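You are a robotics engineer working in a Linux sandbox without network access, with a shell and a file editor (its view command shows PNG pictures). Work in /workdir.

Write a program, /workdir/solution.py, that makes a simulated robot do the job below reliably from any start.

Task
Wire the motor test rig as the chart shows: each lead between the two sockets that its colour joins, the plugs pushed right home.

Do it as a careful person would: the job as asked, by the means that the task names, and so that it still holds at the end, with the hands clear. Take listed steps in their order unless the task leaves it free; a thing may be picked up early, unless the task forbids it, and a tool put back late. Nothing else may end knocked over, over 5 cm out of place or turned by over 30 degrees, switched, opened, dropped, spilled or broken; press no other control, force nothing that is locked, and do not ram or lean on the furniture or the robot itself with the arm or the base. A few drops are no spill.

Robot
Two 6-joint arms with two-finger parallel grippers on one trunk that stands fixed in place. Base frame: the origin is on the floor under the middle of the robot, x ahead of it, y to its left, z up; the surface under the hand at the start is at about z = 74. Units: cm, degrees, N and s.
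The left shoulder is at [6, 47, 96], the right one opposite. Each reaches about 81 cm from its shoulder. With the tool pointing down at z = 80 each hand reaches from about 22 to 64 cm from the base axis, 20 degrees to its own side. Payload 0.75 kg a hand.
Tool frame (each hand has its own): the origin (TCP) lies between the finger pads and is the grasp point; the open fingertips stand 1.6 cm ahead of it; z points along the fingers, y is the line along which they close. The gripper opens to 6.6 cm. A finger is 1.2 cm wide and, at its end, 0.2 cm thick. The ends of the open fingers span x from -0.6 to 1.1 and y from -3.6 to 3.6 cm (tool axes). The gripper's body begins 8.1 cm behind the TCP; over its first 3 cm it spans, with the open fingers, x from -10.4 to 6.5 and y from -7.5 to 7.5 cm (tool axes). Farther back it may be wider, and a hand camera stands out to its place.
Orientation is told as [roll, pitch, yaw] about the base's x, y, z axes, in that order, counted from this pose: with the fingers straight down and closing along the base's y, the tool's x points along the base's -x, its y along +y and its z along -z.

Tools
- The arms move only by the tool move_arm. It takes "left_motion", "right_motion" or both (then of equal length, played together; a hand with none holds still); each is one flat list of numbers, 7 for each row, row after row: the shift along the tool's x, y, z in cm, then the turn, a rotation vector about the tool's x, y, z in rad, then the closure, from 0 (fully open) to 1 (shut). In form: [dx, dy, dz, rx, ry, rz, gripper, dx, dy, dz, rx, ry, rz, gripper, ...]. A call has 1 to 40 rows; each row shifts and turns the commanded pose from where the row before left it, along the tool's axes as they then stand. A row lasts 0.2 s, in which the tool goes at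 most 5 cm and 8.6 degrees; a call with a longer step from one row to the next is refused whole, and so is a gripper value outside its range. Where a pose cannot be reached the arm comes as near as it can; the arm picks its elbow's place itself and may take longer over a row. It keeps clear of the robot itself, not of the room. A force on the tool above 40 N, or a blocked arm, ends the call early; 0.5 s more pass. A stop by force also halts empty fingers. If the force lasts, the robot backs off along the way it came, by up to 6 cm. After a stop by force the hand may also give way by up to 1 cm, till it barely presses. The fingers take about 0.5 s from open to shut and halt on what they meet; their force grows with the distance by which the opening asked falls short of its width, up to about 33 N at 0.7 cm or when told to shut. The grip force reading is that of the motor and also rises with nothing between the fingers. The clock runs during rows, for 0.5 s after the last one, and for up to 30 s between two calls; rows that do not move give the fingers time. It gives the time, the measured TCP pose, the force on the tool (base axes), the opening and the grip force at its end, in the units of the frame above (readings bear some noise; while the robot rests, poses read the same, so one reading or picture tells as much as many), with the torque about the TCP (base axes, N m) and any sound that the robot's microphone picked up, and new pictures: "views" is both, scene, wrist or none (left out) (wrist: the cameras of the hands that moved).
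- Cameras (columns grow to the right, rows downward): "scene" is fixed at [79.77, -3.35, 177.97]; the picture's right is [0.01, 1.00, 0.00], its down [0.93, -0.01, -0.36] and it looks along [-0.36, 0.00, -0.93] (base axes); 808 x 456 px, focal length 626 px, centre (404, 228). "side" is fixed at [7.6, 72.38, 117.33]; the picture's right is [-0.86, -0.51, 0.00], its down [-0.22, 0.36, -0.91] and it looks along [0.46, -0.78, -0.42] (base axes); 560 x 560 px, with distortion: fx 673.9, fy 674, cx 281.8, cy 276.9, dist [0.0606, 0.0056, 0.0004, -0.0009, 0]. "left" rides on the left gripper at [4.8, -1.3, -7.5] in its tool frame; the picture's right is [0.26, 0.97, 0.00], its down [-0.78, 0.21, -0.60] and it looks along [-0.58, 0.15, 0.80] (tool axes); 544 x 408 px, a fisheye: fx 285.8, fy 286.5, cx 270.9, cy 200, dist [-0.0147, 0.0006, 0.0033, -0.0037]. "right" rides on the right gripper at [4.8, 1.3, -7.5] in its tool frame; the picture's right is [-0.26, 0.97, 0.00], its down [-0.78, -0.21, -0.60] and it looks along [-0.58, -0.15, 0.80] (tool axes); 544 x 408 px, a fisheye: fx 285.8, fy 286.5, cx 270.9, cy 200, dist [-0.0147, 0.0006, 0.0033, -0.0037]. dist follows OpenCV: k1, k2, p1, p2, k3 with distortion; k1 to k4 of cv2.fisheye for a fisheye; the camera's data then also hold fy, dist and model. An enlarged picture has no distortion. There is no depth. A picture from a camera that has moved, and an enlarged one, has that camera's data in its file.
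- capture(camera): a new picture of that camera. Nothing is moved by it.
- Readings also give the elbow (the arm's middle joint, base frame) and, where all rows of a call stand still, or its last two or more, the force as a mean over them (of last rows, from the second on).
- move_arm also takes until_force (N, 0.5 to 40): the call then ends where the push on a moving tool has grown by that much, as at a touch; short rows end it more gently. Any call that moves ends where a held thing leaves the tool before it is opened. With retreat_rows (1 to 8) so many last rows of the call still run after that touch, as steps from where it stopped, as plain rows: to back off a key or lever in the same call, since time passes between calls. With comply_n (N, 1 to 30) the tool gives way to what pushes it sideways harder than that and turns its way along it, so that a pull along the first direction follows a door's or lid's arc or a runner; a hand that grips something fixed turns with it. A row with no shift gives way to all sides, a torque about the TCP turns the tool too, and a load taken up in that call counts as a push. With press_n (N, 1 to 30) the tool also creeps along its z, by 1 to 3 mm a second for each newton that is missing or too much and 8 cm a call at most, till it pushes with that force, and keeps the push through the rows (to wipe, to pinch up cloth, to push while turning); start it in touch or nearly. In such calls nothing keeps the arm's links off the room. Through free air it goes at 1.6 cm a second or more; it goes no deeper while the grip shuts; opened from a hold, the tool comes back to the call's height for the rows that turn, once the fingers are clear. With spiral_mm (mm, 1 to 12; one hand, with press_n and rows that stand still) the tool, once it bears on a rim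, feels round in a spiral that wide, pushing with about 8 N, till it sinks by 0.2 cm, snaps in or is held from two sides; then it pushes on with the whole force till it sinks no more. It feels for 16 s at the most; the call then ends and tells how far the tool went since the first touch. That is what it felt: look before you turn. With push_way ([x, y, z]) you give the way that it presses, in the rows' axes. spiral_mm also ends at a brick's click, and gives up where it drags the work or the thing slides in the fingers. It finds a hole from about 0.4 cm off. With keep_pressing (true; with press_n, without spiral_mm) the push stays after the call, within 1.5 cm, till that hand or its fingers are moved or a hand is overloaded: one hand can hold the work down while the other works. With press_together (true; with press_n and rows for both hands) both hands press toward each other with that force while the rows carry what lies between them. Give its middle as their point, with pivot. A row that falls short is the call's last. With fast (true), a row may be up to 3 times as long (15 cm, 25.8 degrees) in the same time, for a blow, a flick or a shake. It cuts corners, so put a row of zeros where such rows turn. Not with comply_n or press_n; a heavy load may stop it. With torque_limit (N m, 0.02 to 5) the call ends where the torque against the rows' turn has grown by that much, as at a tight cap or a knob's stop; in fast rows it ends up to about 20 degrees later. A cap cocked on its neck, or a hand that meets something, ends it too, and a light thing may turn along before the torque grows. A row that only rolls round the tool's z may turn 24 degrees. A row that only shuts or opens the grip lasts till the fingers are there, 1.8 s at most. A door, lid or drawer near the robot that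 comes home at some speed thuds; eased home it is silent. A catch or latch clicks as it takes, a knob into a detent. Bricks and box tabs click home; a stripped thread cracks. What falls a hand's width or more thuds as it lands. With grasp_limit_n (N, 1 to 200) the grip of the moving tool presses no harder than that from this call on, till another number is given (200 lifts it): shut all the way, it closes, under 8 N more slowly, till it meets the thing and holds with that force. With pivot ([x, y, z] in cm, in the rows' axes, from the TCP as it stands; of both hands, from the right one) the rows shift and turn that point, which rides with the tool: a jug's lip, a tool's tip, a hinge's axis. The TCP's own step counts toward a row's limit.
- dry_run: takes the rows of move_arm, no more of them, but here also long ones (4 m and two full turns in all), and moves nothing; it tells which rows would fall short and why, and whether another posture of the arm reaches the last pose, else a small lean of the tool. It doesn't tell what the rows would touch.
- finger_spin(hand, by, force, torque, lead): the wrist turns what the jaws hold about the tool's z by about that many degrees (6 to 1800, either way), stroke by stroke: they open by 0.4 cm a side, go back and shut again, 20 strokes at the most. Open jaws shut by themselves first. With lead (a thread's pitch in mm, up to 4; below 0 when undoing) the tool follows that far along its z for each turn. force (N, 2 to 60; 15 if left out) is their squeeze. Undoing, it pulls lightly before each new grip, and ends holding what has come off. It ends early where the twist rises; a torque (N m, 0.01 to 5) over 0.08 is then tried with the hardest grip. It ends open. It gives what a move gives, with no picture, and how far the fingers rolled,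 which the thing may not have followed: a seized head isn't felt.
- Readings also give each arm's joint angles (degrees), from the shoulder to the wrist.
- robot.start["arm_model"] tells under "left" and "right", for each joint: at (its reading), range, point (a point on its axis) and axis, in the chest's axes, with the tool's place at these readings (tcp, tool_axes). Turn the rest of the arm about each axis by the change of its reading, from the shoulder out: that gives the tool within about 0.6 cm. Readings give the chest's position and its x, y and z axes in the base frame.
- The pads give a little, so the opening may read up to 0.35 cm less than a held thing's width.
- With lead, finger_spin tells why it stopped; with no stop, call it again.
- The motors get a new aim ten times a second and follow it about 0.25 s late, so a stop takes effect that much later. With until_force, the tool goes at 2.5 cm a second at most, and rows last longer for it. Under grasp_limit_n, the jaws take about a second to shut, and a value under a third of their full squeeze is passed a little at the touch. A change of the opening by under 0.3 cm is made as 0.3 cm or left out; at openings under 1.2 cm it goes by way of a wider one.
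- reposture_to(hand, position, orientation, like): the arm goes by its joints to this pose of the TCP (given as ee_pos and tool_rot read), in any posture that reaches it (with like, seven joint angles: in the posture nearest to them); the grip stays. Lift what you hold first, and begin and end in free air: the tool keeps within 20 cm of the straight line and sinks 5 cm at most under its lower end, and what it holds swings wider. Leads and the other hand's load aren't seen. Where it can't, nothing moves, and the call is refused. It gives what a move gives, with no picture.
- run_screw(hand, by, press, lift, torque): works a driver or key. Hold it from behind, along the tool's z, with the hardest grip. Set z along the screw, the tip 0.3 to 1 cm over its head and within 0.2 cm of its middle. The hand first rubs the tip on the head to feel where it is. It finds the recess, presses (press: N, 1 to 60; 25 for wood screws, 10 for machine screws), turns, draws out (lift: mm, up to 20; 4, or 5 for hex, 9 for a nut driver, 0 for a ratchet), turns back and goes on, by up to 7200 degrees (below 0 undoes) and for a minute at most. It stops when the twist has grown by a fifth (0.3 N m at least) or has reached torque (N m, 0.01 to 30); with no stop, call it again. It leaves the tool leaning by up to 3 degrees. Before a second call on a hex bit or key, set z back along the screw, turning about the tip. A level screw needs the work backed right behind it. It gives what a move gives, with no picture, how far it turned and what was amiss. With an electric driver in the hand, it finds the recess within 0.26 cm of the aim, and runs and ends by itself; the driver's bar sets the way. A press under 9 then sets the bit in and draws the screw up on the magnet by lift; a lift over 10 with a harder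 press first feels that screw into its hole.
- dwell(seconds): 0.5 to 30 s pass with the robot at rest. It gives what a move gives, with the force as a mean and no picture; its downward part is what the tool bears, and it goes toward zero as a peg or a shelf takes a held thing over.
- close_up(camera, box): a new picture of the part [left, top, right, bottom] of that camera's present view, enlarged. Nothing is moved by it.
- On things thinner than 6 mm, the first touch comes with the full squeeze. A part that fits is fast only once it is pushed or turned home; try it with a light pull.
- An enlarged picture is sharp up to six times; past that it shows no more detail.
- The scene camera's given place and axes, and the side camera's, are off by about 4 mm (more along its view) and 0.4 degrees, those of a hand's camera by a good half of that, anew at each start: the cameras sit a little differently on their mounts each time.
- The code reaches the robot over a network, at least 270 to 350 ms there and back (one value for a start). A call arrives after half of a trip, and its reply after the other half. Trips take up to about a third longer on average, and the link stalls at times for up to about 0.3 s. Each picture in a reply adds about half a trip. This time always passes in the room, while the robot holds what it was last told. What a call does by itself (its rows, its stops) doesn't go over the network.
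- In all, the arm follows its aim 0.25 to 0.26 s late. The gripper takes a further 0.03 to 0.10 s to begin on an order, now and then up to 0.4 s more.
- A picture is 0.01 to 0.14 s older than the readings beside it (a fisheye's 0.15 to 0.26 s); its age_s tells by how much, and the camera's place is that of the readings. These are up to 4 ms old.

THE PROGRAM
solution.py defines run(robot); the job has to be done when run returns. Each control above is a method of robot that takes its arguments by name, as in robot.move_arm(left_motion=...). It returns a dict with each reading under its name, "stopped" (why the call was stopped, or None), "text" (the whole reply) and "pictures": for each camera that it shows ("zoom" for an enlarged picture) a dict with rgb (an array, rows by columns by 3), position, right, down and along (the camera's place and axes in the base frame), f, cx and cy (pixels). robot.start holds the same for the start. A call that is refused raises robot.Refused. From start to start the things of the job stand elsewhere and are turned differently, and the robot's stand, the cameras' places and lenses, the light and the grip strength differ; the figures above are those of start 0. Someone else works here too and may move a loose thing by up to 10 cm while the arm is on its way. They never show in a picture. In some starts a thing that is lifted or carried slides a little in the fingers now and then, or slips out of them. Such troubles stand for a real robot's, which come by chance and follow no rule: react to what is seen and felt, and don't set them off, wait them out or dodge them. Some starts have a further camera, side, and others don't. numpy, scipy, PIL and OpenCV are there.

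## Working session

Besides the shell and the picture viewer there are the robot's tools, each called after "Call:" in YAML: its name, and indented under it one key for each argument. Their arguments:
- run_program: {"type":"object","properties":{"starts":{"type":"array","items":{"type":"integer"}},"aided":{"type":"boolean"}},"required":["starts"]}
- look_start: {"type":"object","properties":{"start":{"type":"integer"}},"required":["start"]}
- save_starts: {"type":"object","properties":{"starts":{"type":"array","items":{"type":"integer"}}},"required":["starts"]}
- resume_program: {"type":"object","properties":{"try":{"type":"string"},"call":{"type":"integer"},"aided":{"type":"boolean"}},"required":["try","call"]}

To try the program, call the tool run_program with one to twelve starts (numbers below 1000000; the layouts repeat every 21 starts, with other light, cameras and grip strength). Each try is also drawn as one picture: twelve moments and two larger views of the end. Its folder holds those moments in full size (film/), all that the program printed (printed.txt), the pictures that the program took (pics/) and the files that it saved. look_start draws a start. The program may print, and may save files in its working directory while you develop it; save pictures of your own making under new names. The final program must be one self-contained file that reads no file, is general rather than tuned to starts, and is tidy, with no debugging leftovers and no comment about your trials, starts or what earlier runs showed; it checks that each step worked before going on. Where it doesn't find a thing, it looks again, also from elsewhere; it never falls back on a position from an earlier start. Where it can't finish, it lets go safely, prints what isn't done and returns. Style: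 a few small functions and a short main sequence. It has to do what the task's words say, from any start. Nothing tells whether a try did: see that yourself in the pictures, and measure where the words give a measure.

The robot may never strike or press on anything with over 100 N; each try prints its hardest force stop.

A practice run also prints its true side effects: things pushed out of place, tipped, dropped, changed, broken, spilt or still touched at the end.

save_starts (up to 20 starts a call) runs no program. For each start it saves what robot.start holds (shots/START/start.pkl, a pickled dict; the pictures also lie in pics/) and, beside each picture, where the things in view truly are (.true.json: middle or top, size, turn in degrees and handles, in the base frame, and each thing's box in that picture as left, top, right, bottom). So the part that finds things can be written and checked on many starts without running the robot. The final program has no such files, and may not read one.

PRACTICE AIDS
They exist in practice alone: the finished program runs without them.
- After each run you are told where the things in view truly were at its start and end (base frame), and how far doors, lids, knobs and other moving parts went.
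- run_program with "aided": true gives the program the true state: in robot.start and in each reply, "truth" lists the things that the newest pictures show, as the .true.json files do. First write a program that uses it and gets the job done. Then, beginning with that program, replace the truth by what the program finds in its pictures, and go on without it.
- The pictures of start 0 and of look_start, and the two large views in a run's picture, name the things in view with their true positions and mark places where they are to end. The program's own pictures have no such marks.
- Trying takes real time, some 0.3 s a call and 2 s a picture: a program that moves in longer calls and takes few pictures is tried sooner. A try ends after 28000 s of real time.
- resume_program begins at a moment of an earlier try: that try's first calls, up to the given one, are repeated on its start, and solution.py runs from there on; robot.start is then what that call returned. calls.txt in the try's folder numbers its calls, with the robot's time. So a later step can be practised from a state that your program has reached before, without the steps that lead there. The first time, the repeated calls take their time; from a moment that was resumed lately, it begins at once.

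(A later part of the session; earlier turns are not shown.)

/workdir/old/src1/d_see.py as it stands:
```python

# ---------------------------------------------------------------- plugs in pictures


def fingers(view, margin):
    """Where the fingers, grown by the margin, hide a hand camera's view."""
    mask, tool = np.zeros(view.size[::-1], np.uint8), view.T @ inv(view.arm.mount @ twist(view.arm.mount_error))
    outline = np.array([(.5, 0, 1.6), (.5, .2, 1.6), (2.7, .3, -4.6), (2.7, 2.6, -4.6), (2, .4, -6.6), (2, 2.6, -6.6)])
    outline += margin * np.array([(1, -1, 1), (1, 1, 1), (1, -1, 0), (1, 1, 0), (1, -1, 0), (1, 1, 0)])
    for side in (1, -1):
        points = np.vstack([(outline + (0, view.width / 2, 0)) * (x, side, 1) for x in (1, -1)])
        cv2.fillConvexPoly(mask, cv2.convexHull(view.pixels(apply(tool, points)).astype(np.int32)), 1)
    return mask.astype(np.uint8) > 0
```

```bash
cd /workdir && cat src/c_rig.py src/e_plan.py
```

```text
# ---------------------------------------------------------------- the rig

# In the rig's frame: x away from its user, y to the left, z = 0 on the modules' tops.
# The sockets come in an order in which the plugs that are home leave the hand room for the next.
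SOCKETS = {"SWITCH OUT": (-4.7, 5.8), "METER V": (4.7, -1.1), "METER A": (4.7, -4.9), "MOTOR +": (4.7, -9.1),
           "SPEED WIPER": (-4.7, -6.4), "MOTOR -": (4.7, -12.7), "SUPPLY -": (4.7, 7.9), "METER COM": (4.7, 2.7),
           "SPEED LOW": (-4.7, -2.4), "SPEED HIGH": (-4.7, -10.4), "SUPPLY +": (4.7, 11.9), "SWITCH IN": (-4.7, 10.2)}
RED_SOCKETS = ("SUPPLY +", "METER V", "METER A", "MOTOR +")
BOARD = (-7.1, 12.2, -15.1, 15.1)
MODULES = {(3.4, 11.6, 5.5, 14.2): (75, 110, 115), (3.4, 11.6, -6.9, 4.6): (215, 215, 200),
           (3.4, 11.6, -14.2, -7.7): (85, 85, 85), (-6.0, 1.5, 3.0, 12.9): (140, 140, 140),
           (-6.0, 1.5, -12.6, -0.2): (200, 190, 140)}  # with their colours
FITTINGS = {(-2.7, -0.7, 6.7, 9.3): DECK + .8, (-2.7, -0.7, -7.4, -5.4): DECK + 1.2,
            (6.8, 9.0, -13.7, -8.3): DECK + 2}  # rocker, knob and motor, with their heights
SURROUNDINGS = {(-99, 99, -99, 99): TABLE, (-99, -28, -99, 99): 82, (14, 99, -33, 33): 90,
                (-99, 99, -99, -47): 78}  # table, stand, chart and trays


def drawn_face(x, y):
    """The rig's colours, seen from above."""
    face = np.full(x.shape + (3,), (110, 145, 165), np.uint8)
    face[inside(x, y, BOARD)] = 150, 120, 80
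    for box, colour in MODULES.items():
        face[inside(x, y, box)] = colour
    for name, (sx, sy) in SOCKETS.items():
        r = np.hypot(x - sx, y - sy)
        face[r < .75] = (200, 70, 65) if name in RED_SOCKETS else 60
        face[r < .3] = 160
        face[r < .23] = 45
    return face


def search_rig(view):
    """The rig's rough pose, found by sliding its drawing over a top view."""
    x, y = grid(3, (6, 94, -44, 44))
    top, found = view.sample(view.rgb, np.dstack([x, y, 0 * x + DECK])), []
    for yaw in range(-45, 46, 3):
        u, v = np.tensordot(rot("Z", -yaw)[:2, :2], grid(9, (-17, 17, -17, 17)), 1)
        score = correlate(top, cv2.blur(drawn_face(u, v), (3, 3))[::3, ::3], inside(u, v, BOARD)[::3, ::3])
        at = best_of(score)
        found.append((score[at], pose(rot("Z", yaw), (x[at] + 17, y[at] + 17, DECK))))
    return max(found, key=first)


def peak(score):
    """The best match's shift (columns, rows) from the map's middle, or None."""
    i, j = best_of(score)
    if score[i, j] < .6 or not (0 < i < len(score) - 1 and 0 < j < len(score) - 1):
        return None
    fine = [(a - c) / (2 * (a + c - 2 * b) - 1e-9) for a, b, c in (score[i, j - 1:j + 2], score[i - 1:i + 2, j])]
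    return np.array([j, i]) + fine - len(score) // 2


class Rig:
    """The rig's pose T, the sightings of it that calibrate the arms, and how the work on it stands."""

    def __init__(self, T, arms):
        self.T, self.rough, self.arms, self.sightings = T, T, arms, []
        self.entered = {}  # for each socket with a pin in it: the arm that put it there, and the plug's pose at home
        self.plugged = {}  # for each socket with a plug right home: its colour
        self.snags = dict.fromkeys(SOCKETS, 0)  # how often a plug has stopped short of home
        self.tried, self.mishaps = [], []  # the tool's poses in the present attempt, and those that have failed

    def socket(self, name):
        return apply(self.T, (*SOCKETS[name], 0))

    def blocks(self):
        """Boxes with their tops' heights: those of the rig's body, and those of what stands on it."""
        body = [(BOARD, TABLE + 1), *((box, DECK) for box in MODULES)]
        plugs = [(np.repeat(SOCKETS[name], 2) + (-.6, .6, -.6, .6), DECK + 5.5) for name in self.plugged]
        return body, [*FITTINGS.items(), *plugs]

    def ground(self, points):
        """The height of the table or of the rig under each point."""
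        x, y, _ = np.moveaxis(apply(inv(self.T), points), -1, 0)
        return np.max([np.where(inside(x, y, box), top, TABLE) for box, top in self.blocks()[0]], 0)

    def edge_near(self, point):
        """How far a point lies outside the board, and the outward direction there."""
        gaps = beyond(*apply(inv(self.T), point)[:2], BOARD)
        return gaps.max(), self.T[:3, :2] @ ((-1, 0), (1, 0), (0, -1), (0, 1))[gaps.argmax()]

    def covers(self, view):
        """Where the rig's body shows in a view, and where the things on it do."""
        return [view.cover(apply(self.T, list(itertools.product(np.add(box[:2], (-.4, .4)), np.add(box[2:], (-.4, .4)),
                                                                (foot - DECK, top - DECK + .2)))) for box, top in blocks)
                for blocks, foot in zip(self.blocks(), (TABLE, DECK))]

    def match(self, view, reach):
        """For each socket in view, its name and how well its drawing matches at each shift."""
        rgb = np.pad(cv2.GaussianBlur(view.rgb, (0, 0), .7), ((reach, reach), (reach, reach), (0, 0)), "edge")
        for name, (sx, sy) in SOCKETS.items():
            px = view.pixels(self.socket(name) + [(a, b, 0) for a in (-1, 1) for b in (-1, 1)])
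            (u0, v0), (u1, v1) = np.floor(px.min(0)).astype(int), np.ceil(px.max(0)).astype(int)
            if min(u0, v0) < 0 or max(u1, v1) > min(view.rgb.shape[:2]) or v1 - v0 < 8:
                continue
            v, u = np.mgrid[3 * v0:3 * v1, 3 * u0:3 * u1] / 3
            x, y = view.on_plane(np.c_[u.ravel(), v.ravel()], self.T).T.reshape(2, *u.shape)
            patch = cv2.GaussianBlur(drawn_face(x, y), (0, 0), 2.5)[::3, ::3]
            window = rgb[v0:v1 + 2 * reach, u0:u1 + 2 * reach]
            yield name, correlate(window, patch, np.hypot(x - sx, y - sy)[::3, ::3] < 1.1)

    def sight(self, view, doubt):
        """Finds the sockets in a view whose pose is off by about doubt degrees; notes them if enough agree."""
        f, start, spread = view.K[0, 0], view.T, doubt * np.repeat([.01, .2], 3)
        maps = [score for _, score in self.match(view, int(f * np.radians(doubt)) + 5)]
        if not maps:
            return False
        votes = sum(cv2.dilate(np.maximum(m, 0) ** 3, disc(5)) for m in maps)
        dv, du = np.array(best_of(cv2.GaussianBlur(votes, (0, 0), 3))) - len(votes) // 2
        x = np.array([dv / f, -du / f, 0, 0, 0, 0])
        for reach in (14, 5, 3):
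            view.T = start @ twist(x)
            shifts = {name: peak(score) for name, score in self.match(view, reach)}
            names = np.array([name for name in shifts if shifts[name] is not None])
            if len(names) < 4:
                view.T = start
                return False
            points = np.array([self.socket(name) for name in names])
            px = view.pixels(points) + [shifts[name] for name in names]
            for width in (reach / 2, .6):
                x = least_squares(lambda x: np.r_[(view.pixels(points, start @ twist(x)) - px).ravel(), x / spread / 2],
                                  x, loss="cauchy", f_scale=width, x_scale=spread).x
        agree, view.T = norm(view.pixels(points, start @ twist(x)) - px, axis=1) < 1.5, start
        if agree.sum() >= 6:
            self.sightings.append((view, apply(inv(self.T), points[agree]), px[agree]))
        return agree.sum() >= 6

    def calibrate(self):
        """Fits the rig's pose, the joints' offsets and the cameras' mounts; gives the typical miss in pixels."""
        spread = np.r_[.03, 1, 1, np.tile(np.r_[1.5, .7, .7, 3, 3, 3, [.003] * 3, [.2] * 3], 2)]

        def misfit(x):
            self.T = self.rough @ twist(np.r_[0, 0, x[:3], 0])
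            for arm, part in zip(self.arms, x[3:].reshape(2, 12)):
                arm.offsets, arm.mount_error = part[:6].copy(), part[6:].copy()
            misses = [view.pixels(apply(self.T, points), view.arm.camera(view.q)) - px
                      for view, points, px in self.sightings]
            return np.r_[np.vstack(misses).ravel(), x / spread]

        x = least_squares(misfit, 0 * spread, x_scale=5 * spread, loss="soft_l1", f_scale=2, ftol=1e-5).x
        return np.median(np.abs(misfit(x)[:-len(x)]))


def survey(robot, arms):
    """Finds the rig and calibrates both arms on it."""
    for arm in arms:
        arm.offsets, arm.mount_error = np.zeros((2, 6))
        arm.park()
    score, T = search_rig(View(robot.capture(camera="scene")["pictures"]["scene"]))
    rig = Rig(T, arms)
    for arm in arms:
        good = 0
        for heading, lean in ((25, 20), (-10, 45), (-70, 45), (-60, 10), (-115, 10), (-35, 30), (0, 25), (-90, 30)):
            if good < 5:
                good += rig.sight(arm.look_at(T[:3, 3], heading * arm.sign, lean, 18, WIDE), 7)
        arm.park()
        dbg(arm.side, good)
        if good < 3:
            raise Setback("the rig wasn't found")
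    miss = rig.calibrate()
    dbg(score, miss, rig.T[:3, 3], arms[0].offsets, arms[0].mount_error, arms[1].offsets, arms[1].mount_error)
    if miss > 1:
        raise Setback("the pictures of the rig don't agree")
    return rig


# ---------------------------------------------------------------- choosing poses

PINCH = np.array([.3, 0, 1.2])  # where a plug's axis passes between the fingers
AJAR = 2.2  # the opening with which the fingers go round a plug
ROOMY, BLOCKED = .45, -3  # the merits of a pose that is good enough and of one that can't be taken
TETHER = 31  # how far a plug is taken from its lead's other plug


def hold(tilt=50, flip=0, roll=0):
    """A held plug's pose in the tool's frame; by default, the hold in which it is plugged in."""
    return pose(rot("ZXY", [roll, flip, -tilt]).T, PINCH) @ pose(p=-GRIPPED)


TILTS = (80, 65, 95, 50, 110, 125, 140)
PLAIN_HOLDS = [hold(tilt) for tilt in TILTS]  # those from which the hand can turn about the plug to the default
HOLDS = [hold(tilt, flip, roll) for roll in (0, -18, 18, -33, 33) for flip in (0, 180) for tilt in TILTS]
CORD_HOLDS = [held @ pose(p=2.6 * UP) for held in HOLDS]
SIGHT = [(4.8, -1.3, -7.5), (4.8, 1.3, -7.5), (2.8, 0, -1.5)]  # through which the camera sees the held plug
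HAND = np.vstack([np.linspace(a, b, int(norm(b - a)) + 2) for part in (*jaws(AJAR), *PALM, SIGHT)
                  for a, b in itertools.combinations(np.array(part, float), 2)])


def backed(tool, by):
    return tool @ pose(p=(0, 0, -by))


def room_for(rig, tool):
    """How far the hand is clear of the table and of what stands on it; the fingertips need less room than the rest."""
    x, y, z = apply(inv(rig.T) @ tool, HAND).T
    share, room = np.clip((1.6 - HAND[:, 2]) / 6, 0, 1), 1.5
    for box, top in itertools.chain(*rig.blocks(), SURROUNDINGS.items()):
        may_touch = top < apply(tool, PINCH)[2] - .25
        above = (z + DECK - top + .5 * (1 - share) * may_touch) / (.15 + .85 * share)
        room = min(room, np.maximum(beyond(x, y, box).max(0) / (.3 + .7 * share), above).min())
    return room


def merit(rig, arm, tool):
    """The hand's room at a pose, unless the joints' ease there is less; marked down where such a pose has failed."""
    ease = min(arm.ease(T) for T in (tool, backed(tool, 4), shifted(tool, 8 * UP))) / 10
    if ease <= 0:
        return BLOCKED + ease
    failures = sum(norm((T - tool)[:3] * (4, 4, 4, .5)) < 1 for T in rig.mishaps)
    return min(room_for(rig, tool), ease) + ease / 100 - .4 * failures


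def seats(rig, name):
    """The poses in which a plug may stand in a socket."""
    return [pose(leaning(heading, 0), rig.socket(name)) for heading in range(-110, 111, 10)]


def best_grasp(rig, arms, plugs, holds):
    """The merit of the best way for a hand to be on one of these plugs, and its arm, plug and hold."""
    return max(((merit(rig, arm, plug @ inv(held)), arm, plug, held)
                for arm, plug, held in itertools.product(arms, plugs, holds)), key=first)


def spots(rig, scene, colour, plug):
    """Bare places on the table for a lying plug, as costs, points and headings, the cheapest first.

    A spot is cheap if it is near, and if the cord comes to it without a sharp turn or a pull."""
    clutter = np.max([scene.shows(other) > .5 for other in COLOURS if other != colour], 0) | ~scene.seen | scene.on_rig
    room = cv2.distanceTransform(np.uint8(~clutter), cv2.DIST_L2, 3)[::3 * SCALE, ::3 * SCALE].ravel() / SCALE
    places = scene.points[::3 * SCALE, ::3 * SCALE].reshape(-1, 3)
    anchors = [rig.socket(name) for name in rig.plugged if rig.plugged[name] == colour]
    source, found = anchors[0] if anchors else apply(plug, (0, 0, -15)), []
    for (place, space), heading in itertools.product(zip(places, room), range(-180, 180, 15)):
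        way = (source - place)[:2]
        turn = abs((np.degrees(np.arctan2(way[1], way[0])) - heading + 180) % 360 - 180)
        if space > 1.5 and place[0] > 26 and not (anchors and norm(way) + turn / 20 > TETHER):
            cost = norm(place - plug[:3, 3]) / 20 + turn / 45 + max(4 - space, 0) / 2 + abs(20 - norm(way)) / 6
            found.append((cost, place, heading))
    return sorted(found, key=first)


def best_spot(rig, places, arm, holds, rating):
    """The spot at which an arm had best set a plug down, and the hold for that; the rating tells how good
    a spot is for the step after."""
    best = np.inf, None, None
    for cost, place, heading in places:
        if cost > best[0] or not holds:
            break
        spot = plug_at(place, heading)
        room, _, _, held = best_grasp(rig, [arm], [shifted(spot, .4 * UP)], holds)
        if room > ROOMY:
            best = min(best, (cost + 4 * max(1 - rating(spot), 0), spot, held), key=first)
    return best[1:]


def good_holds(rig, arm, plug, holds, least):
    """Of the holds with which an arm can take a plug, the best and those that are nearly as good."""
    merits = [merit(rig, arm, plug @ inv(held)) for held in holds]
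    return [held for held, room in zip(holds, merits) if room > max(least, min(max(merits), .7) - .1)]


def way_to_rake(rig, scene, plug):
    """The arm and the hold with which to drag a plug sideways, away from what it lies against, and where to."""
    point = apply(plug, GRIPPED)
    gap, outward = rig.edge_near(point)
    way = max(plug[:3, 1], -plug[:3, 1], key=lambda way: (
        scene.crowding(point - 1.4 * way) - scene.crowding(point + 1.4 * way) + way @ outward / max(gap, 1) ** 2))
    _, arm, _, held = best_grasp(rig, rig.arms, [shifted(plug, UP + .5 * way)], HOLDS)
    return arm, held, shifted(plug, 2.5 * way)


def next_move(rig, scene, colour, name, plug):
    """What to do with a loose plug, the arm and the hold for that, and the spot to bring it to."""
    def by_merit(arms, holds):
        return sorted(arms, key=lambda arm: -best_grasp(rig, [arm], [plug], holds)[0])

    def for_turning(spot):
        return merit(rig, arm, spot @ inv(hold()))

    def for_users(spot):
        return min(best_grasp(rig, users, [spot @ pose(rot("X", turn))], PLAIN_HOLDS[:3])[0] for turn in (0, -40, 40))

    point = apply(plug, GRIPPED)
    gap, outward = rig.edge_near(point)
    can_rake = gap > -1.5 and point[2] < TABLE + 2.5 and outward @ rig.T[:3, 0] < .5
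    if can_rake and sum(norm(apply(T, PINCH) - point) < 1.5 for T in rig.mishaps) % 3 == 2:
        return "rake", *way_to_rake(rig, scene, plug)
    rooms = {arm: best_grasp(rig, [arm], seats(rig, name), [hold()])[0] for arm in rig.arms}
    users = [arm for arm in rig.arms if rooms[arm] >= min(max(rooms.values()), .7)]
    room, arm, _, held = best_grasp(rig, users, [plug], [hold()])
    if room > ROOMY:
        return "take", arm, held, None
    places = spots(rig, scene, colour, plug)
    for arm in by_merit(users, PLAIN_HOLDS):
        spot, held = best_spot(rig, places, arm, good_holds(rig, arm, plug, PLAIN_HOLDS, ROOMY), for_turning)
        if spot is not None and for_turning(spot) > ROOMY:
            return "turn", arm, held, spot
    for holds, least in ((HOLDS, .2), (HOLDS + CORD_HOLDS, BLOCKED)):
        for arm in by_merit(rig.arms, holds):
            spot, held = best_spot(rig, places, arm, good_holds(rig, arm, plug, holds, least), for_users)
            if spot is not None:
                return "lay out", arm, held, spot
        if can_rake and gap < 4:
            return "rake", *way_to_rake(rig, scene, plug)
    raise Setback("no hand can get at the plug")
```

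```bash
cd /workdir && cat src/d_see.py
```

```text
# ---------------------------------------------------------------- leads in pictures

COLOURS = {"red": (.1, .5), "yellow": (0, .5), "green": (.05, .35), "blue": (.2, .42), "black": (.1, .55)}
SCALE = 8  # pixels per cm in top views


def ring(radius, z):
    angles = np.radians(np.arange(22.5, 360, 45))
    return np.c_[radius * np.cos(angles), radius * np.sin(angles), np.full(8, z)]


# A plug's frame lies where its pin leaves its body, with z along the pin and y across two flats.
BODY = np.vstack([ring(.48, 0), ring(.61, -.13), ring(.61, -2.67), ring(.48, -2.8)])
PIN = np.vstack([ring(.21, 0), ring(.21, 1.35), ring(.11, 1.56)])
TAIL = np.vstack([ring(.35, -2.8), ring(.22, -3.7)])
TIP, GRIPPED = np.array([0, 0, 1.55]), np.array([0, 0, -1.6])


def plug_at(point, heading, pitch=0):
    """A plug with its gripped part at the point and its cord leaving toward the heading, upward by the pitch."""
    return pose(leaning(heading, pitch - 90), point) @ pose(p=-GRIPPED)


def bearings(axis):
    """The heading and the pitch of a plug whose pin points along the axis."""
    return np.degrees([np.arctan2(-axis[1], -axis[0]), np.arcsin(-axis[2])])


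def stencil(u, v):
    """Weights that give a high sum on a thick bar with a cord at one end; u runs toward the cord."""
    parts = ((1, (-1.5, 1.1, 0, .45)), (-.7, (-1.5, 2.4, .7, 1.1)), (-.5, (-2.4, -1.75, 0, .5)),
             (.25, (1.4, 2.4, 0, .15)), (-.25, (1.45, 2.4, .45, .65)))
    return sum(weight * inside(u, abs(v), box, .01) / inside(u, abs(v), box, .01).sum() for weight, box in parts)


def tint(view, colour):
    """How strongly each pixel shows a lead's colour; COLOURS holds the values for 'not' and 'surely'."""
    r, g, b = cv2.split(np.float32(cv2.GaussianBlur(view.rgb, (0, 0), .8) / view.arm.table_colour * (55, 70, 82)))
    top = np.maximum(np.maximum(r, g), b)
    hues = {"red": r - np.maximum(g, b), "yellow": np.minimum(r, 1.1 * g) - b,
            "green": g - np.maximum(r, b), "blue": b - np.maximum(r, g)}
    if colour in hues:
        return hues[colour] / (top + 3)
    return np.maximum(1 - top / 50, -.4) - 2 * np.maximum(np.max(list(hues.values()), 0) / (top + 3) - .25, 0)


def evidence(view, colour):
    low, high = COLOURS[colour]
    return np.clip((tint(view, colour) - low) / (high - low), 0, 1)


def maxima(score, points, apart, least, count):
    """The indices of the highest scores, best first, at points that lie so far apart."""
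    score, found = score.copy(), []
    while len(found) < count and score.max() > least:
        found.append(best_of(score))
        score[norm(points - points[found[-1]], axis=2) < apart] = least
    return found


def wiring_in(view, rig):
    """The two sockets of each colour, from the dots on the chart (a plan of the rig), or None."""
    x, y = grid(SCALE, (0, 30, -40, 40))
    points = apply(rig.T @ pose(rot("Y", -65), (16, 0, TABLE - DECK)), np.dstack([x, y, 0 * x]))
    r, free = norm(grid(SCALE, (-2, 2.1, -2, 2.1)), axis=0), view.sample(np.float32(~hidden(view, .3)), points)
    core, rim, dots = r < .7, (r > 1.2) & (r < 1.8), []
    for colour in COLOURS:
        score = cv2.filter2D(view.sample(evidence(view, colour), points), -1, core / core.sum() - rim / rim.sum())
        dots += [(x[at] + 1j * y[at]) for at in maxima(score * cv2.erode(free, disc(SCALE)), points, 3, .4, 2)]
    if len(dots) < 2 * len(COLOURS):
        return None
    dots, sockets = np.array(dots), np.array([complex(*xy) for xy in SOCKETS.values()])
    a, b = dots[list(best_of(abs(dots[:, None] - dots)))]
    plans = [p + (dots - a) * (q - p) / (b - a) for p, q in itertools.permutations(sockets, 2)]
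    gaps = min((abs(plan[:, None] - sockets) for plan in plans if .5 < plan.std() / dots.std() < 1),
               key=lambda gaps: gaps.min(1).sum())
    names, terms = [list(SOCKETS)[i] for i in gaps.argmin(1)], np.c_[dots, dots.conj(), np.ones(len(dots))]
    misses = abs((terms @ np.linalg.pinv(terms) - np.eye(len(dots))) @ sockets[gaps.argmin(1)])
    dbg("chart", gaps.min(1).max(), misses.max())
    if misses.max() < 1 and len(set(names)) == len(names):
        return dict(zip(COLOURS, zip(names[::2], names[1::2])))


class Map:
    """A top view of a part of the table, put together from views: for each colour, where it shows."""

    def __init__(self, rig, views, area):
        x, y = grid(SCALE, area)
        self.points = np.dstack([x, y, rig.ground(np.dstack([x, y, 0 * x])) + .55])
        self.on_rig, sharpness = self.points[..., 2] > TABLE + 1, []
        for view in views:
            body, things = rig.covers(view)
            seen, past_rig = (view.sample(np.float32(~mask), self.points) > .99 for mask in (hidden(view, .2) | things, body))
            sharpness.append((seen & (past_rig | self.on_rig)) * view.K[0, 0] / norm(self.points - view.T[:3, 3], axis=2) ** 2)
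        self.views, self.seen, self.source = views, np.max(sharpness, 0) > 0, np.argmax(sharpness, 0)

    def shows(self, colour):
        return self.seen * np.choose(self.source, [v.sample(evidence(v, colour), self.points) for v in self.views])

    def plugs(self, colour):
        """(Score, pose) of the likeliest lying plugs of a colour."""
        shown, headings, square = np.float32(self.shows(colour)), np.arange(0, 360, 15), grid(SCALE, (-3.5, 3.6) * 2)
        scores = [cv2.filter2D(shown, -1, stencil(*np.tensordot(rot("Z", -h)[:2, :2], square, 1))) for h in headings]
        score, heading = np.max(scores, 0) - .3 * self.on_rig, headings[np.argmax(scores, 0)]
        return [(score[at], plug_at(self.points[at], heading[at])) for at in maxima(score, self.points, 3, .2, 8)]

    def crowding(self, point):
        """How much of the rig or of any lead there is at a point."""
        near = np.exp(-norm(self.points[..., :2] - point[:2], axis=2) ** 2 / .5) + 1e-12
        return np.average(self.on_rig + sum(map(self.shows, COLOURS)), weights=near)

    def stands(self, colour, socket):
        """How much of a plug of this colour shows above a socket."""
        across, height = grid(5, (-.4, .5, 1.6, 2.9))[..., None]
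        return max(view.sample(evidence(view, colour), socket + height * UP
                               + across * unit(np.cross(UP, socket - view.T[:3, 3]))).mean() for view in self.views)


def search_plug(views, colour, plug, reach):
    """The score and the pose of the plug that fits the views best, within reach (x, y, z, heading, pitch) of a guess."""
    u, v = grid(4, (-2.25, 2.3, -1, 1.1)) * np.array([1, .9])[:, None, None]
    u, v, weights = (a[stencil(u, v) != 0] for a in (u, v, stencil(u, v)))
    shown = [cv2.GaussianBlur(np.where(hidden(view, 0), .3, evidence(view, colour)), (0, 0), 4) for view in views]
    guess, chance = np.r_[apply(plug, GRIPPED), bearings(plug[:3, 2])], np.random.default_rng(0)
    x = chance.uniform(-1, 1, (20000, 5)) * reach
    for step in (1, .7, .5, .3, .2, .1):
        centres, cords = guess[:3] + x[:, :3], rot("ZY", (guess[3:] + x[:, 3:]) * (1, -1))[..., 0]
        score = -.03 * norm(x[:, :2], axis=1)
        for view, image in zip(views, shown):
            sides = unit(np.cross(cords, centres - view.T[:3, 3]))
            points = centres[:, None] + u[:, None] * cords[:, None] + v[:, None] * sides[:, None]
            score += view.sample(image, points) @ weights / len(views)
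        best = x[np.argsort(-score)[:60]]
        x = np.clip(np.repeat(best, 50, 0) + step * chance.normal(0, (.3, .3, .5, 12, 15), (3000, 5)), -reach, reach)
    return score.max(), plug_at(guess[:3] + best[0, :3], *guess[3:] + best[0, 3:])


def triangulate(views, plugs):
    """The point and the axis on which a plug's poses, each fitted in one view, agree."""
    points = [apply(plug, GRIPPED) for plug in plugs]
    rays = [unit(point - view.T[:3, 3]) for view, point in zip(views, points)]
    across = [np.eye(3) - np.outer(ray, ray) for ray in rays]
    planes = [unit(np.cross(ray, plug[:3, 2])) for ray, plug in zip(rays, plugs)]
    axis = np.linalg.solve(sum(np.outer(n, n) for n in planes) + .003 * np.eye(3), sum(plug[:3, 2] for plug in plugs))
    return np.linalg.solve(sum(across), sum(a @ point for a, point in zip(across, points))), unit(axis)


def outline(view, T, parts):
    """Points on the outline of a plug's parts, in its frame, and the outward directions there, in the picture."""
    points, normals = [], []
    for part in parts:
        px = view.pixels(apply(T, part))
        hull = cv2.convexHull(np.float32(px), returnPoints=False)[:, 0]
        a, b = hull, np.roll(hull, -1)
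        lengths = np.cumsum(np.r_[0, norm(px[b] - px[a], axis=1)])
        side, share = np.divmod(np.interp(np.arange(0, lengths[-1], 3), lengths, range(len(lengths))), 1)
        a, b = a[side.astype(int)], b[side.astype(int)]
        edge, out = part[a] + share[:, None] * (part[b] - part[a]), unit(px[b] - px[a])[:, ::-1] * (1, -1)
        others = view.cover(apply(T, other) for other in (BODY, PIN, TAIL) if other is not part)
        bare = view.sample(np.float32(others), apply(T, edge)[None])[0] == 0
        points, normals = [*points, *edge[bare]], [*normals, *out[bare]]
    return np.array(points), np.array(normals)


def fit_plug(view, colour, start, spread):
    """The share of a plug's outline that fits the picture, and its pose, sought near the start.

    The spread tells how far it may turn about and shift along its own axes."""
    hue, free = tint(view, colour)[..., None], np.float32(~hidden(view, .05))
    rgb = cv2.GaussianBlur(np.sqrt(np.float32(view.rgb)), (0, 0), .8) / 10
    pixel = norm(start[:3, 3] - view.T[:3, 3]) / view.K[0, 0]
    spread, pivot = np.r_[np.radians(spread[:3]), spread[3:]], pose(p=GRIPPED)

    def placed(x):
        return start @ pivot @ twist(x) @ inv(pivot)

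    def fit(x):
        for image, reach in ((hue, .4), (hue, .25), (rgb, .15), (rgb, .08), (rgb, .04)):
            points, normals = outline(view, placed(x), [BODY] if image is hue else [BODY, PIN, TAIL])
            steps = np.arange(-int(reach / pixel) - 3, int(reach / pixel) + 4)
            across = np.float32(view.pixels(apply(placed(x), points))[:, None] + steps[:, None] * normals[:, None])
            values, clear = (np.atleast_3d(cv2.remap(a, across, None, cv2.INTER_LINEAR)) for a in (image, free))
            drops = (values[:, :-4] + values[:, 1:-3] - values[:, 3:-1] - values[:, 4:]) * (clear[:, :-4] * clear[:, 4:] > .99)
            drops = drops[..., 0] if image is hue else norm(drops, axis=2)
            in_view = clear[:, len(steps) // 2 - 3, 0] * clear[:, len(steps) // 2 + 3, 0] > .99
            found, edge = in_view & (drops.max(1) > .15), across[np.arange(len(points)), drops.argmax(1) + 2]

            def misses(x):
                return ((view.pixels(apply(placed(x), points)) - edge) * normals).sum(1)[found] * pixel

            x = least_squares(lambda x: np.r_[np.tanh(misses(x) / (reach / 3 + pixel)) / 2, x / spread], x,
                              x_scale=spread, ftol=1e-4).x
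        return (np.abs(misses(x)) < max(.025, 1.5 * pixel)).sum() / (in_view.sum() + 5), x

    fits = [fit(spread * (0, tilt, 0, 0, 0, along)) for tilt, along in ((0, 0), (0, -1.2), (0, 1.2), (-1.5, 0), (1.5, 0))]
    share, x = max(fits, key=lambda f: f[0] - .005 * norm(f[1] / spread) ** 2)
    return share, placed(x)


def way_to_socket(rig, view, name, point):
    """The share of a socket's rings that shows, and the shift to its middle from where a point shows on the rig."""
    x, y = grid(50, (-1.6, 1.61) * 2)
    points = apply(rig.T, np.dstack([x + SOCKETS[name][0], y + SOCKETS[name][1], 0 * x]))
    top = view.sample(cv2.GaussianBlur(np.sqrt(np.float32(view.rgb)), (0, 0), 1), points)
    slopes = cv2.Sobel(top, -1, 0, 1) + 1j * cv2.Sobel(top, -1, 1, 0)
    edges = (slopes ** 2).sum(2)  # with twice their angle, so that it is all one which side is the brighter
    edges /= abs(edges) + 2
    z = (x + 1j * y)[36:-36, 36:-36]
    rings = sum(np.exp(-((abs(z) - radius) / .03) ** 2) for radius in (.75, .3, .23)) * np.exp(-2j * np.angle(z))
    score = (cv2.filter2D(edges.real, -1, rings.real) - cv2.filter2D(edges.imag, -1, rings.imag)) / abs(rings).sum()
    at = best_of(score * (np.hypot(x, y) < .8))
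    return score[at], points[at] - apply(rig.T, (*view.on_plane(view.pixels([point]), rig.T)[0], 0))
```

```bash
cd /workdir && sed -n 1,330p src/f_job.py
```

```text
# ---------------------------------------------------------------- finding plugs

# How far a plug may be from where it is expected: reaches for search_plug, and spreads for fit_plug.
ANYHOW, CLOSE = np.array([3.5, 3.5, 2, 180, 45]), np.array([1.5, 1.5, .01, 35, .1])
LOOSE, LYING = np.array([15, 8, 15, .3, .3, .3]), np.array([15, 2, 10, .1, .4, .4])
IN_HAND, UPRIGHT = np.array([2, 7, 1.5, .25, .1, .6]), np.array([2, 2, 5, .15, .15, .4])


def overlook(rig):
    """Parks both hands and maps the table with their cameras."""
    views = []
    for arm in rig.arms:
        arm.park()
    for arm in rig.arms:
        views += [arm.look(box) for box in HALVES]
        x, y = grid(1, (28, 60, -45, 45))
        table = np.dstack([x, y, 0 * x + TABLE])
        arm.table_colour = np.median(np.vstack([
            view.sample(view.rgb, table)[view.sample(np.float32(~hidden(view, .3) & ~rig.covers(view)[0]), table) > .99]
            for view in views[-2:]]), 0)
    return Map(rig, views, (21, 68, rig.T[1, 3] - 45, rig.T[1, 3] + 55))


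def read_chart(rig):
    for across, arm in itertools.product((0, -9, 9), rig.arms):
        wiring = wiring_in(arm.look_at(apply(rig.T, (24, across, 7)), -20 * arm.sign, 62, 38, (100, 0, 444, 240)), rig)
        arm.park()
        if wiring:
            return wiring
    raise Setback("the chart couldn't be read")


def call_up(rig, arm):
    """Clears the way for an arm."""
    for other in rig.arms:
        if other is not arm:
            other.park()


def inspect(rig, colour, point):
    """The pose of a loose plug near a point, from three pictures; its cord may have raised it."""
    point, views = np.r_[point[:2], rig.ground(point) + 1.5], []
    over = max((pose(leaning(heading, lean), (*point[:2], HIGH + 1)) @ pose(p=(back, 0, 0))
                for heading in (-45, 0, 45) for lean in (0, 15, 30) for back in (3, 7)),
               key=lambda T: min(max(arm.ease(T) for arm in rig.arms), 12))
    arm = max(rig.arms, key=lambda arm: arm.ease(over) + 5 * (arm.tool[2, 3] < HIGH))
    call_up(rig, arm)
    arm.open_to(6.6)
    for shift in ((2, 5, 0), (2, -5, 0), (-5, 0, 0)):
        arm.travel(over @ pose(p=shift), 2)
        views.append(arm.zoom_on(point, 12))
    score, plug = search_plug(views, colour, plug_at(point, 0, 30), ANYHOW)
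    fits = [(*fit_plug(view, colour, plug, LOOSE), view) for view in views]
    dbg("inspect", score, np.array([f[0] for f in fits]), apply(plug, GRIPPED), bearings(plug[:3, 2]), _truth(apply(plug, GRIPPED) - 2 * UP))
    fits = [fit for fit in fits if fit[0] > .35]
    if score > .6 and len(fits) > 1:
        _, poses, views = zip(*fits)
        point, axis = triangulate(views, poses)
    elif score > .85:
        point, axis = apply(plug, GRIPPED), plug[:3, 2]
    else:
        return None
    heading, pitch = bearings(axis)
    dbg("  crossed", point, heading, pitch)
    return plug_at((*point[:2], max(point[2], TABLE + .5)), heading, pitch * (pitch > 8 or point[2] > TABLE + .8))


def loose_plug(rig, scene, colour):
    """The pose of a plug that isn't home yet; of two, the one nearer to the rig, which the other would drag against it."""
    found = [(score, apply(plug, GRIPPED)) for score, plug in scene.plugs(colour)]
    dbg("plugs", colour, *[f"{s:.2f}{np.round(p, 1)}" for s, p in found[:3]])
    count = 2 - list(rig.plugged.values()).count(colour)
    likely = [point for score, point in found[:count] if score > found[0][0] - .25]
    others = [point for _, point in found[len(likely):]]
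    for point in sorted(likely, key=lambda point: rig.edge_near(point)[0]) + [T[:3, 3] for T in rig.mishaps[-1:]] + others:
        plug = inspect(rig, colour, point)
        if plug is not None and all(norm(plug[:3, 3] - rig.socket(name)) > 1.2 for name in rig.plugged):
            return plug
    raise Setback("no plug is in sight")


def find_near(arm, colour, plug):
    """The pose of a plug that is expected just ahead of the open fingers."""
    view = arm.look(NEAR)
    score, T = search_plug([view], colour, plug, CLOSE)
    share, T = fit_plug(view, colour, T, LYING)
    dbg("near", score, share, T[:3, 3], (inv(plug) @ T)[:3, 3], np.degrees(rotvec(inv(plug) @ T)))
    if share < .35 and score < .8:
        raise Setback("the plug isn't where it seemed to be")
    return plug_at(apply(T, GRIPPED), bearings(T[:3, 2])[0], bearings(plug[:3, 2])[1])


def find_held(arm, colour):
    """Notes the pose of the plug in the hand; tells whether it showed well enough for that."""
    if arm.width < .85:
        raise Setback("the plug slipped out")
    share, plug = fit_plug(arm.look(HELD), colour, arm.plug, IN_HAND)
    dbg("held", share, arm.width, (inv(arm.tool @ hold()) @ plug)[:3, 3], np.degrees(rotvec(inv(arm.tool @ hold()) @ plug)), _truth(plug[:3, 3] - 2 * UP))
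    if share > .5:
        arm.held = inv(arm.tool) @ plug
    return share > .5


def is_home(rig, arm, colour, name, least):
    """Whether the plug that stands in a socket, between the open fingers, shows no gap under it; and at least
    so much of its outline."""
    view, home = arm.look(HELD), rig.entered[name][1]
    share, plug = fit_plug(view, colour, shifted(home, .2 * UP), UPRIGHT)
    ray, off = plug[:3, 3] - view.T[:3, 3], plug[:3, 3] - home[:3, 3]
    gap = off[2] - ray[2] * (off[:2] @ ray[:2]) / (ray[:2] @ ray[:2]) / 2
    shown, way = way_to_socket(rig, view, name, plug[:3, 3])
    dbg("gap", name.replace(" ", "_"), colour, share, shown, home[:3, 3], off, home[:3, :3].T @ way, gap, _truth(home[:3, 3]))
    return share > least and gap < .13 and not (shown > .25 and way @ home[:3, 0] > .25)


# ---------------------------------------------------------------- getting hold of a plug

def pick(rig, arm, colour, plug, deeper):
    """Closes the fingers on a plug; with their tips down on the ground, if that is at most so much deeper."""
    arm.open_to(AJAR + .8)
    arm.travel(backed(plug @ inv(arm.held), 4))
    arm.settle(shifted(plug @ inv(arm.held), 1.5 * UP), .3, PINCH)
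    plug = find_near(arm, colour, plug)
    tool = plug @ inv(arm.held)
    tips = apply(tool, np.vstack(jaws(AJAR, [FINGERTIP])))
    arm.open_to(AJAR)
    arm.settle(shifted(tool, .5 * UP), .2, PINCH)
    if min(tips[:, 2] - rig.ground(tips)) < deeper:
        arm.press_down()
    else:
        arm.settle(backed(tool, -.25), .2, PINCH)
    arm.open_to(0, 4)
    arm.relax()
    dbg("grip", arm.width, (inv(plug) @ arm.plug)[:3, 3], _truth(plug[:3, 3] - 2 * UP))


def rake(rig, arm, plug, spot):
    """Drags a plug toward a spot with the tips of the shut fingers."""
    point, way = apply(plug, GRIPPED), unit((spot - plug)[:3, 3])
    start = pose((plug @ inv(arm.held))[:3, :3], point - .6 * way + UP) @ pose(p=-np.mean(FINGERTIP, 0))
    arm.open_to(0)
    arm.travel(backed(start, 3))
    arm.settle(start, .2, PINCH)
    arm.press_down(2)
    arm.drag(5 * way)
    dbg("raked", apply(arm.tool, (.4, 0, 1.6)) - point, _truth(point - 2 * UP))
    arm.aim = arm.reading
    arm.nudge(5 * UP)


def set_down(rig, arm, spot):
    """Lowers the held plug onto a spot; gives the pose in which it lies."""
    rig.tried.append(spot @ inv(arm.held))
    arm.travel(shifted(rig.tried[-1], 3 * UP))
    arm.settle(shifted(rig.tried[-1], UP), .5, PINCH)
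    arm.press_down()
    arm.relax()
    return plug_at((*apply(arm.plug, GRIPPED)[:2], spot[2, 3]), bearings(arm.plug[:3, 2])[0])


def turn_grip(arm, plug):
    """Turns the hand about a plug that has been set down, into the default hold, with the lightest of grips."""
    arm.squeeze(3)
    arm.held = hold()
    arm.head_for(shifted(plug @ inv(arm.held), .3 * UP))
    arm.press_down()
    dbg("turned", arm.width, (inv(plug) @ arm.plug)[:3, 3], np.degrees(rotvec(inv(plug) @ arm.plug)), _truth(plug[:3, 3] - 2 * UP))
    arm.regrip()
    dbg("regrip", arm.width, _truth(plug[:3, 3] - 2 * UP))
    arm.relax()


def let_go(arm):
    arm.open_to(AJAR + .3, 2)
    arm.play(arm.line(backed(arm.aim, 5), 1))


def fetch(rig, scene, colour, name):
    """Gets a plug into the default hold, by way of spots on the table where need be; gives the arm that has it."""
    plug = loose_plug(rig, scene, colour)
    for _ in range(3):
        move, arm, held, spot = next_move(rig, scene, colour, name, plug)
        dbg("MOVE", name, arm.side, _pl(plug), Rotation.from_matrix(held[:3, :3].T).as_euler("ZXY", True).round(), round(merit(rig, arm, plug @ inv(held)), 2), _pl(spot), move)
        call_up(rig, arm)
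        arm.held, rig.tried, keeps = held, [plug @ inv(held)], move in ("take", "turn")
        if move == "rake":
            rig.mishaps += rig.tried
            rake(rig, arm, plug, spot)
        else:
            pick(rig, arm, colour, plug, .5 if keeps else 1.5)
            if not (.9 if keeps else .1) < arm.width < 1.3:
                raise Setback("the fingers didn't close on the plug alone")
            if move != "take":
                spot = set_down(rig, arm, spot)
            if move == "turn":
                turn_grip(arm, spot)
            if keeps:
                return arm
            let_go(arm)
        rig.tried, plug = [], inspect(rig, colour, apply(spot, GRIPPED))
        if plug is None:
            break
    raise Setback("the plug didn't stay where it was put")


# ---------------------------------------------------------------- plugging in

def depth(arm, home):
    return home[2, 3] - apply(arm.plug, TIP)[2]


def over(arm, home, shift):
    """The tool's pose in which the held plug's tip is just over the rig, so far from its socket.

    Pressed down, it will stray outward; so it is held a little inward."""
    inward = unit((arm.shoulder - home[:3, 3]) * (1, 1, 0))
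    return shifted(home, shift + .12 * inward + .3 * UP) @ pose(p=-TIP) @ inv(arm.held)


def hover(arm, tool, within):
    """Comes to a pose from above, as it will go on."""
    arm.head_for(shifted(tool, 1.2 * UP), 1)
    arm.settle(tool, within, apply(arm.held, TIP))


def shove(arm, forces, enough):
    """Pushes ever harder on a plug in its socket, rocking it, till it snaps in or the hand has gone far enough."""
    arm.snaps = 0
    for step, force in enumerate(forces):
        if arm.snaps or enough():
            break
        arm.bear(rot("Z", 135 * step) @ (5 * (step > 2), 0, force))
        dbg("  bear", force, apply(arm.plug, TIP), arm.force, arm.snaps > 0, _truth(arm.plug[:3, 3] - UP))
    arm.relax()


def come_aside(rig, arm, name, home):
    """Lowers the plug off to one side of its socket. From there its body will push away a cord that crosses over."""
    sides = [over(arm, home, rot("Z", angle + 110 * rig.snags[name]) @ (3, 0, 1.2)) for angle in range(0, 360, 20)]
    side = max(sides, key=lambda tool: min(merit(rig, arm, tool), ROOMY))
    dbg("side", (side @ arm.held)[:3, 3] - home[:3, 3], merit(rig, arm, side))
    arm.head_for(shifted(side, 7 * UP), 1)
    hover(arm, side, .4)


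def touch_down(rig, arm, colour, name, home):
    """Sets the pin down beside the socket, where the picture shows how far off it is. Gives the plug's pose
    at home as the arm reads it, and the doubt about that in mm."""
    shifts = [rot("Z", angle) @ (.7, 0, 0) for angle in range(0, 360, 30)]
    besides = [over(arm, home, shift) for shift in shifts if rig.ground(home[:3, 3] + 3 * shift) == DECK]
    hover(arm, max(besides, key=lambda tool: merit(rig, arm, shifted(tool, -.85 * UP))), .25)
    arm.press_down()
    find_held(arm, colour)
    tip = apply(arm.plug, TIP)
    shown, way = way_to_socket(rig, arm.view, name, tip)
    dbg("way", shown, home[:3, :3].T @ way, home[:3, :3].T @ (tip + way - rig.socket(name)), _truth(tip))
    arm.relax()
    arm.nudge(2 * UP)
    if abs(tip[2] - DECK) > .35:
        return home, 6
    return (pose(home[:3, :3], tip + way), 3) if shown > .3 else (shifted(home, (tip[2] - DECK) * UP), 6)


def enter(arm, colour, home, doubt):
    """Lets the pin feel its way into the socket; tells whether it is in."""
    hover(arm, over(arm, home, 0), .1)
    arm.press_down(6, spiral_mm=doubt)
    dbg("spiral", apply(arm.plug, TIP) - home[:3, 3], arm.force, _truth(home[:3, 3]))
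    shove(arm, (14, 20), lambda: not .45 < depth(arm, home) < 1.7)
    sunk, strayed = depth(arm, home) > .75, norm((apply(arm.plug, TIP) - home[:3, 3])[:2]) > .35
    if sunk and strayed and not (find_held(arm, colour) and arm.plug[2, 2] < -.99):
        raise Setback("the plug toppled in the fingers")
    return sunk


def insert(rig, arm, colour, name):
    """Carries the plug that has been picked up to its socket and gets the pin in."""
    arm.nudge(5 * UP)
    seen = find_held(arm, colour)
    seat = best_grasp(rig, [arm], seats(rig, name), [arm.held])[2]
    rig.tried.append(seat @ inv(arm.held))
    dbg("seat", name, merit(rig, arm, rig.tried[-1]), np.degrees(np.arctan2(-seat[1, 0], -seat[0, 0])))
    arm.travel(shifted(rig.tried[-1], 8 * UP), 2)
    for _ in range(3):
        if not (find_held(arm, colour) or seen):
            raise Setback("the plug lies askew in the fingers")
        if rig.snags[name]:
            come_aside(rig, arm, name, seat)
        home, doubt = touch_down(rig, arm, colour, name, seat)
        if enter(arm, colour, home, doubt):
            rig.entered[name] = arm, pose(home[:3, :3], (*apply(arm.plug, (0, 0, 1))[:2], home[2, 3]))
            return
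        arm.nudge(4 * UP)
    raise Setback("the pin didn't find the socket")


def push_home(rig, colour, name):
    """Pushes the plug that stands in a socket right home; one that stops short, as on a cord, is pulled out again.

    It is taken anew for each push: let go, it rights itself, and tilted it would jam."""
    arm, home = rig.entered[name]
    arm.held = hold()
    for pushes in range(4):
        arm.open_to(AJAR, 3)
        arm.settle(shifted(home, .45 * UP) @ inv(arm.held), .15, PINCH)
        if is_home(rig, arm, colour, name, .45 if pushes < 2 else .25):
            return
        arm.open_to(0, 4)
        dbg("regrasp", 0, arm.width, apply(arm.plug, TIP) - home[:3, 3], _truth(home[:3, 3]))
        if not .9 < arm.width < 1.3:
            raise Setback("the plug couldn't be taken in its socket")
        if pushes < 3:
            shove(arm, (14, 21, 26, 29, 31, 33)[:4 + 2 * pushes], lambda: depth(arm, home) > 1.7)
    shove(arm, (-10, -16, -21, -25, -28, -28, -28), lambda: depth(arm, home) < -.2)
    dbg("PULLED", depth(arm, home), arm.width, _truth(home[:3, 3]))
    if depth(arm, home) < .3 and arm.width > .85:
        del rig.entered[name]
        rig.snags[name] += 1
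    raise Setback("the plug stops short of home")


def plug_in(rig, scene, colour, name):
    if name in rig.entered:
        arm, home = rig.entered[name]
        dbg("STANDING", name)
        arm.open_to(AJAR + .8)
        arm.travel(backed(shifted(home, UP) @ inv(hold()), 4))
        arm.settle(backed(shifted(home, UP) @ inv(hold()), 2), .3, PINCH)
```

```bash
cd /workdir && sed -n 330,800p src/f_job.py; cat devwrap.py build.sh
```

```text
        arm.settle(backed(shifted(home, UP) @ inv(hold()), 2), .3, PINCH)
    else:
        arm = fetch(rig, scene, colour, name)
        insert(rig, arm, colour, name)
    push_home(rig, colour, name)
    rig.plugged[name] = colour
    dbg("DONE", name, _truth(rig.socket(name)))
    let_go(arm)


def give_up(rig, scene, colour, name):
    """Frees the hands after a setback. A plug is left in its socket or on the table, not in the air or on the rig."""
    for arm in rig.arms:
        if arm.grip < 1:
            continue
        arm.relax()
        if name not in rig.entered and arm.width > .2 and apply(arm.tool, PINCH)[2] > TABLE + 3:
            spot = best_spot(rig, spots(rig, scene, colour, arm.plug), arm, [arm.held], lambda _: 1)[0]
            if spot is not None:
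                with contextlib.suppress(Setback):
                    set_down(rig, arm, spot)
        let_go(arm)


# ---------------------------------------------------------------- the job

def retried(step, *arguments):
    for _ in range(2):
        with contextlib.suppress(Setback):
            return step(*arguments)
    return step(*arguments)


def wire(rig, wiring):
    """Fills the sockets, lead by lead; one that resists is put off."""
    rank = list(SOCKETS).index
    leads = sorted(wiring, key=lambda colour: min(map(rank, wiring[colour])))
    colours = {name: colour for colour in leads for name in sorted(wiring[colour], key=rank)}
    setbacks = dict.fromkeys(colours, 0)
    while True:
        scene = retried(overlook, rig)
        for name in list(rig.entered):
            if scene.stands(colours[name], rig.socket(name)) < .45:
                dbg("GONE", name, scene.stands(colours[name], rig.socket(name)))
                del rig.entered[name]
                rig.plugged.pop(name, None)
        left = [name for name in colours if name not in rig.plugged]
        if not left:
            return
        name = min(left, key=lambda name: setbacks[name] // 4)
        if setbacks[name] >= 12:
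            raise Setback("no plug is home in " + ", ".join(left))
        try:
            rig.tried = []
            plug_in(rig, scene, colours[name], name)
        except Setback as setback:
            dbg("SETBACK", setback)
            setbacks[name] += 1
            rig.mishaps += rig.tried[-1:]
            give_up(rig, scene, colours[name], name)


def run(robot):
    arms = [Arm(robot, side) for side in ("left", "right")]
    try:
        rig = retried(survey, robot, arms)
        retried(overlook, rig)
        wire(rig, retried(read_chart, rig))
        print("All five leads are plugged in as the chart shows.")
    except Setback as setback:
        print("The wiring isn't finished:", setback)
        for arm in arms:
            with contextlib.suppress(Setback):
                arm.park()

# ---- dev only
import pickle as _pickle, time as _time, traceback as _tb
class _Log:
    def __init__(s, robot):
        s._r, s.log, s.start, s.Refused = robot, [], robot.start, robot.Refused
        s._keep('start', {}, robot.start)
    def _keep(s, name, k, r):
        r = dict(r); r['pictures'] = {c: {a: b for a, b in p.items() if a != 'rgb'} for c, p in r.get('pictures', {}).items()}
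        if _rigs: r['_state'] = _pickle.dumps(({a: {n: (x.side, h) for n, (x, h) in b.items()} if a == 'entered' else b for a, b in _rigs[-1].__dict__.items() if a not in ('arms', 'sightings', 'robot')}, [{a: b for a, b in arm.__dict__.items() if a not in ('robot', 'view')} for arm in _rigs[-1].arms]))
        s.log.append((name, k, r))
    def __getattr__(s, name):
        def f(**k):
            r = getattr(s._r, name)(**k); s._keep(name, k, r); return r
        return f
_notes, _rigs = [], []
_init = Rig.__init__
def _reg(s, *a): _init(s, *a); _rigs.append(s)
Rig.__init__ = _reg
def _restore(robot, blob):
    r, A = _pickle.loads(blob); arms = [Arm.__new__(Arm) for a in A]
    for arm, a in zip(arms, A):
        arm.__dict__.update(a, robot=robot)
        if 'left_ee_pos' in robot.start:
            arm.take_in(robot.start)
    rig = Rig(r['T'], arms); rig.__dict__.update(r)
    rig.entered = {n: (arms[s == 'right'], h) for n, (s, h) in rig.entered.items()} if isinstance(rig.entered, dict) else {}
    return rig
def _truth(p):
    t = [t for t in _robot.log[-1][2].get('truth', []) if t['name'].endswith(' plug')]
    if t:
        t = min(t, key=lambda t: norm(np.array(t['centre']) - p - 2 * UP)); return f"T{t['centre']}/{t['tilt']}"
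def _true_gap(p):
    t = [t for t in _robot.log[-1][2].get('truth', []) if t['name'].endswith(' plug') and norm(np.array(t['centre']) - p - 1.3 * UP) < 1]
    return t[0]['centre'][2] - 79.3 if t else None
_ORDER=[('yellow','SWITCH OUT'),('yellow','METER A'),('green','METER COM'),('green','SPEED LOW'),('blue','MOTOR +'),('blue','SPEED WIPER'),('black','MOTOR -'),('black','SUPPLY -'),('red','SUPPLY +'),('red','SWITCH IN')]
def _hd(T): return round(np.degrees(np.arctan2(-T[1, 2], -T[0, 2])))
def _pl(T): return None if T is None else f"({T[0,3]:.1f},{T[1,3]:.1f},{T[2,3]:.1f})@{_hd(T)}"
def dbg(*a):
    _notes.append(f"[{len(_robot.log)-1}] " + ' '.join(str(np.round(x, 2)) if isinstance(x, (float, np.ndarray)) else str(x) for x in a))
    if _live: print(_notes[-1])
_run, _live = run, False
def run(robot):
    global _robot
    _robot = _Log(robot); np.set_printoptions(suppress=True, precision=2, linewidth=200)
    try: _run(_robot)
    except Exception: _notes.append(_tb.format_exc()[-700:]); print('EXC', _tb.format_exc()[-200:])
    finally:
        if not _live:
            _pickle.dump(_robot.log, open('log.pkl', 'wb')); open('notes.txt', 'w').write('\n'.join(_notes) + '\n')
cd /workdir; cat src/*.py $1 devwrap.py > solution.py; python3 -m pyflakes solution.py 2>/dev/null || python3 -c "import ast;ast.parse(open('/workdir/solution.py').read())"
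```

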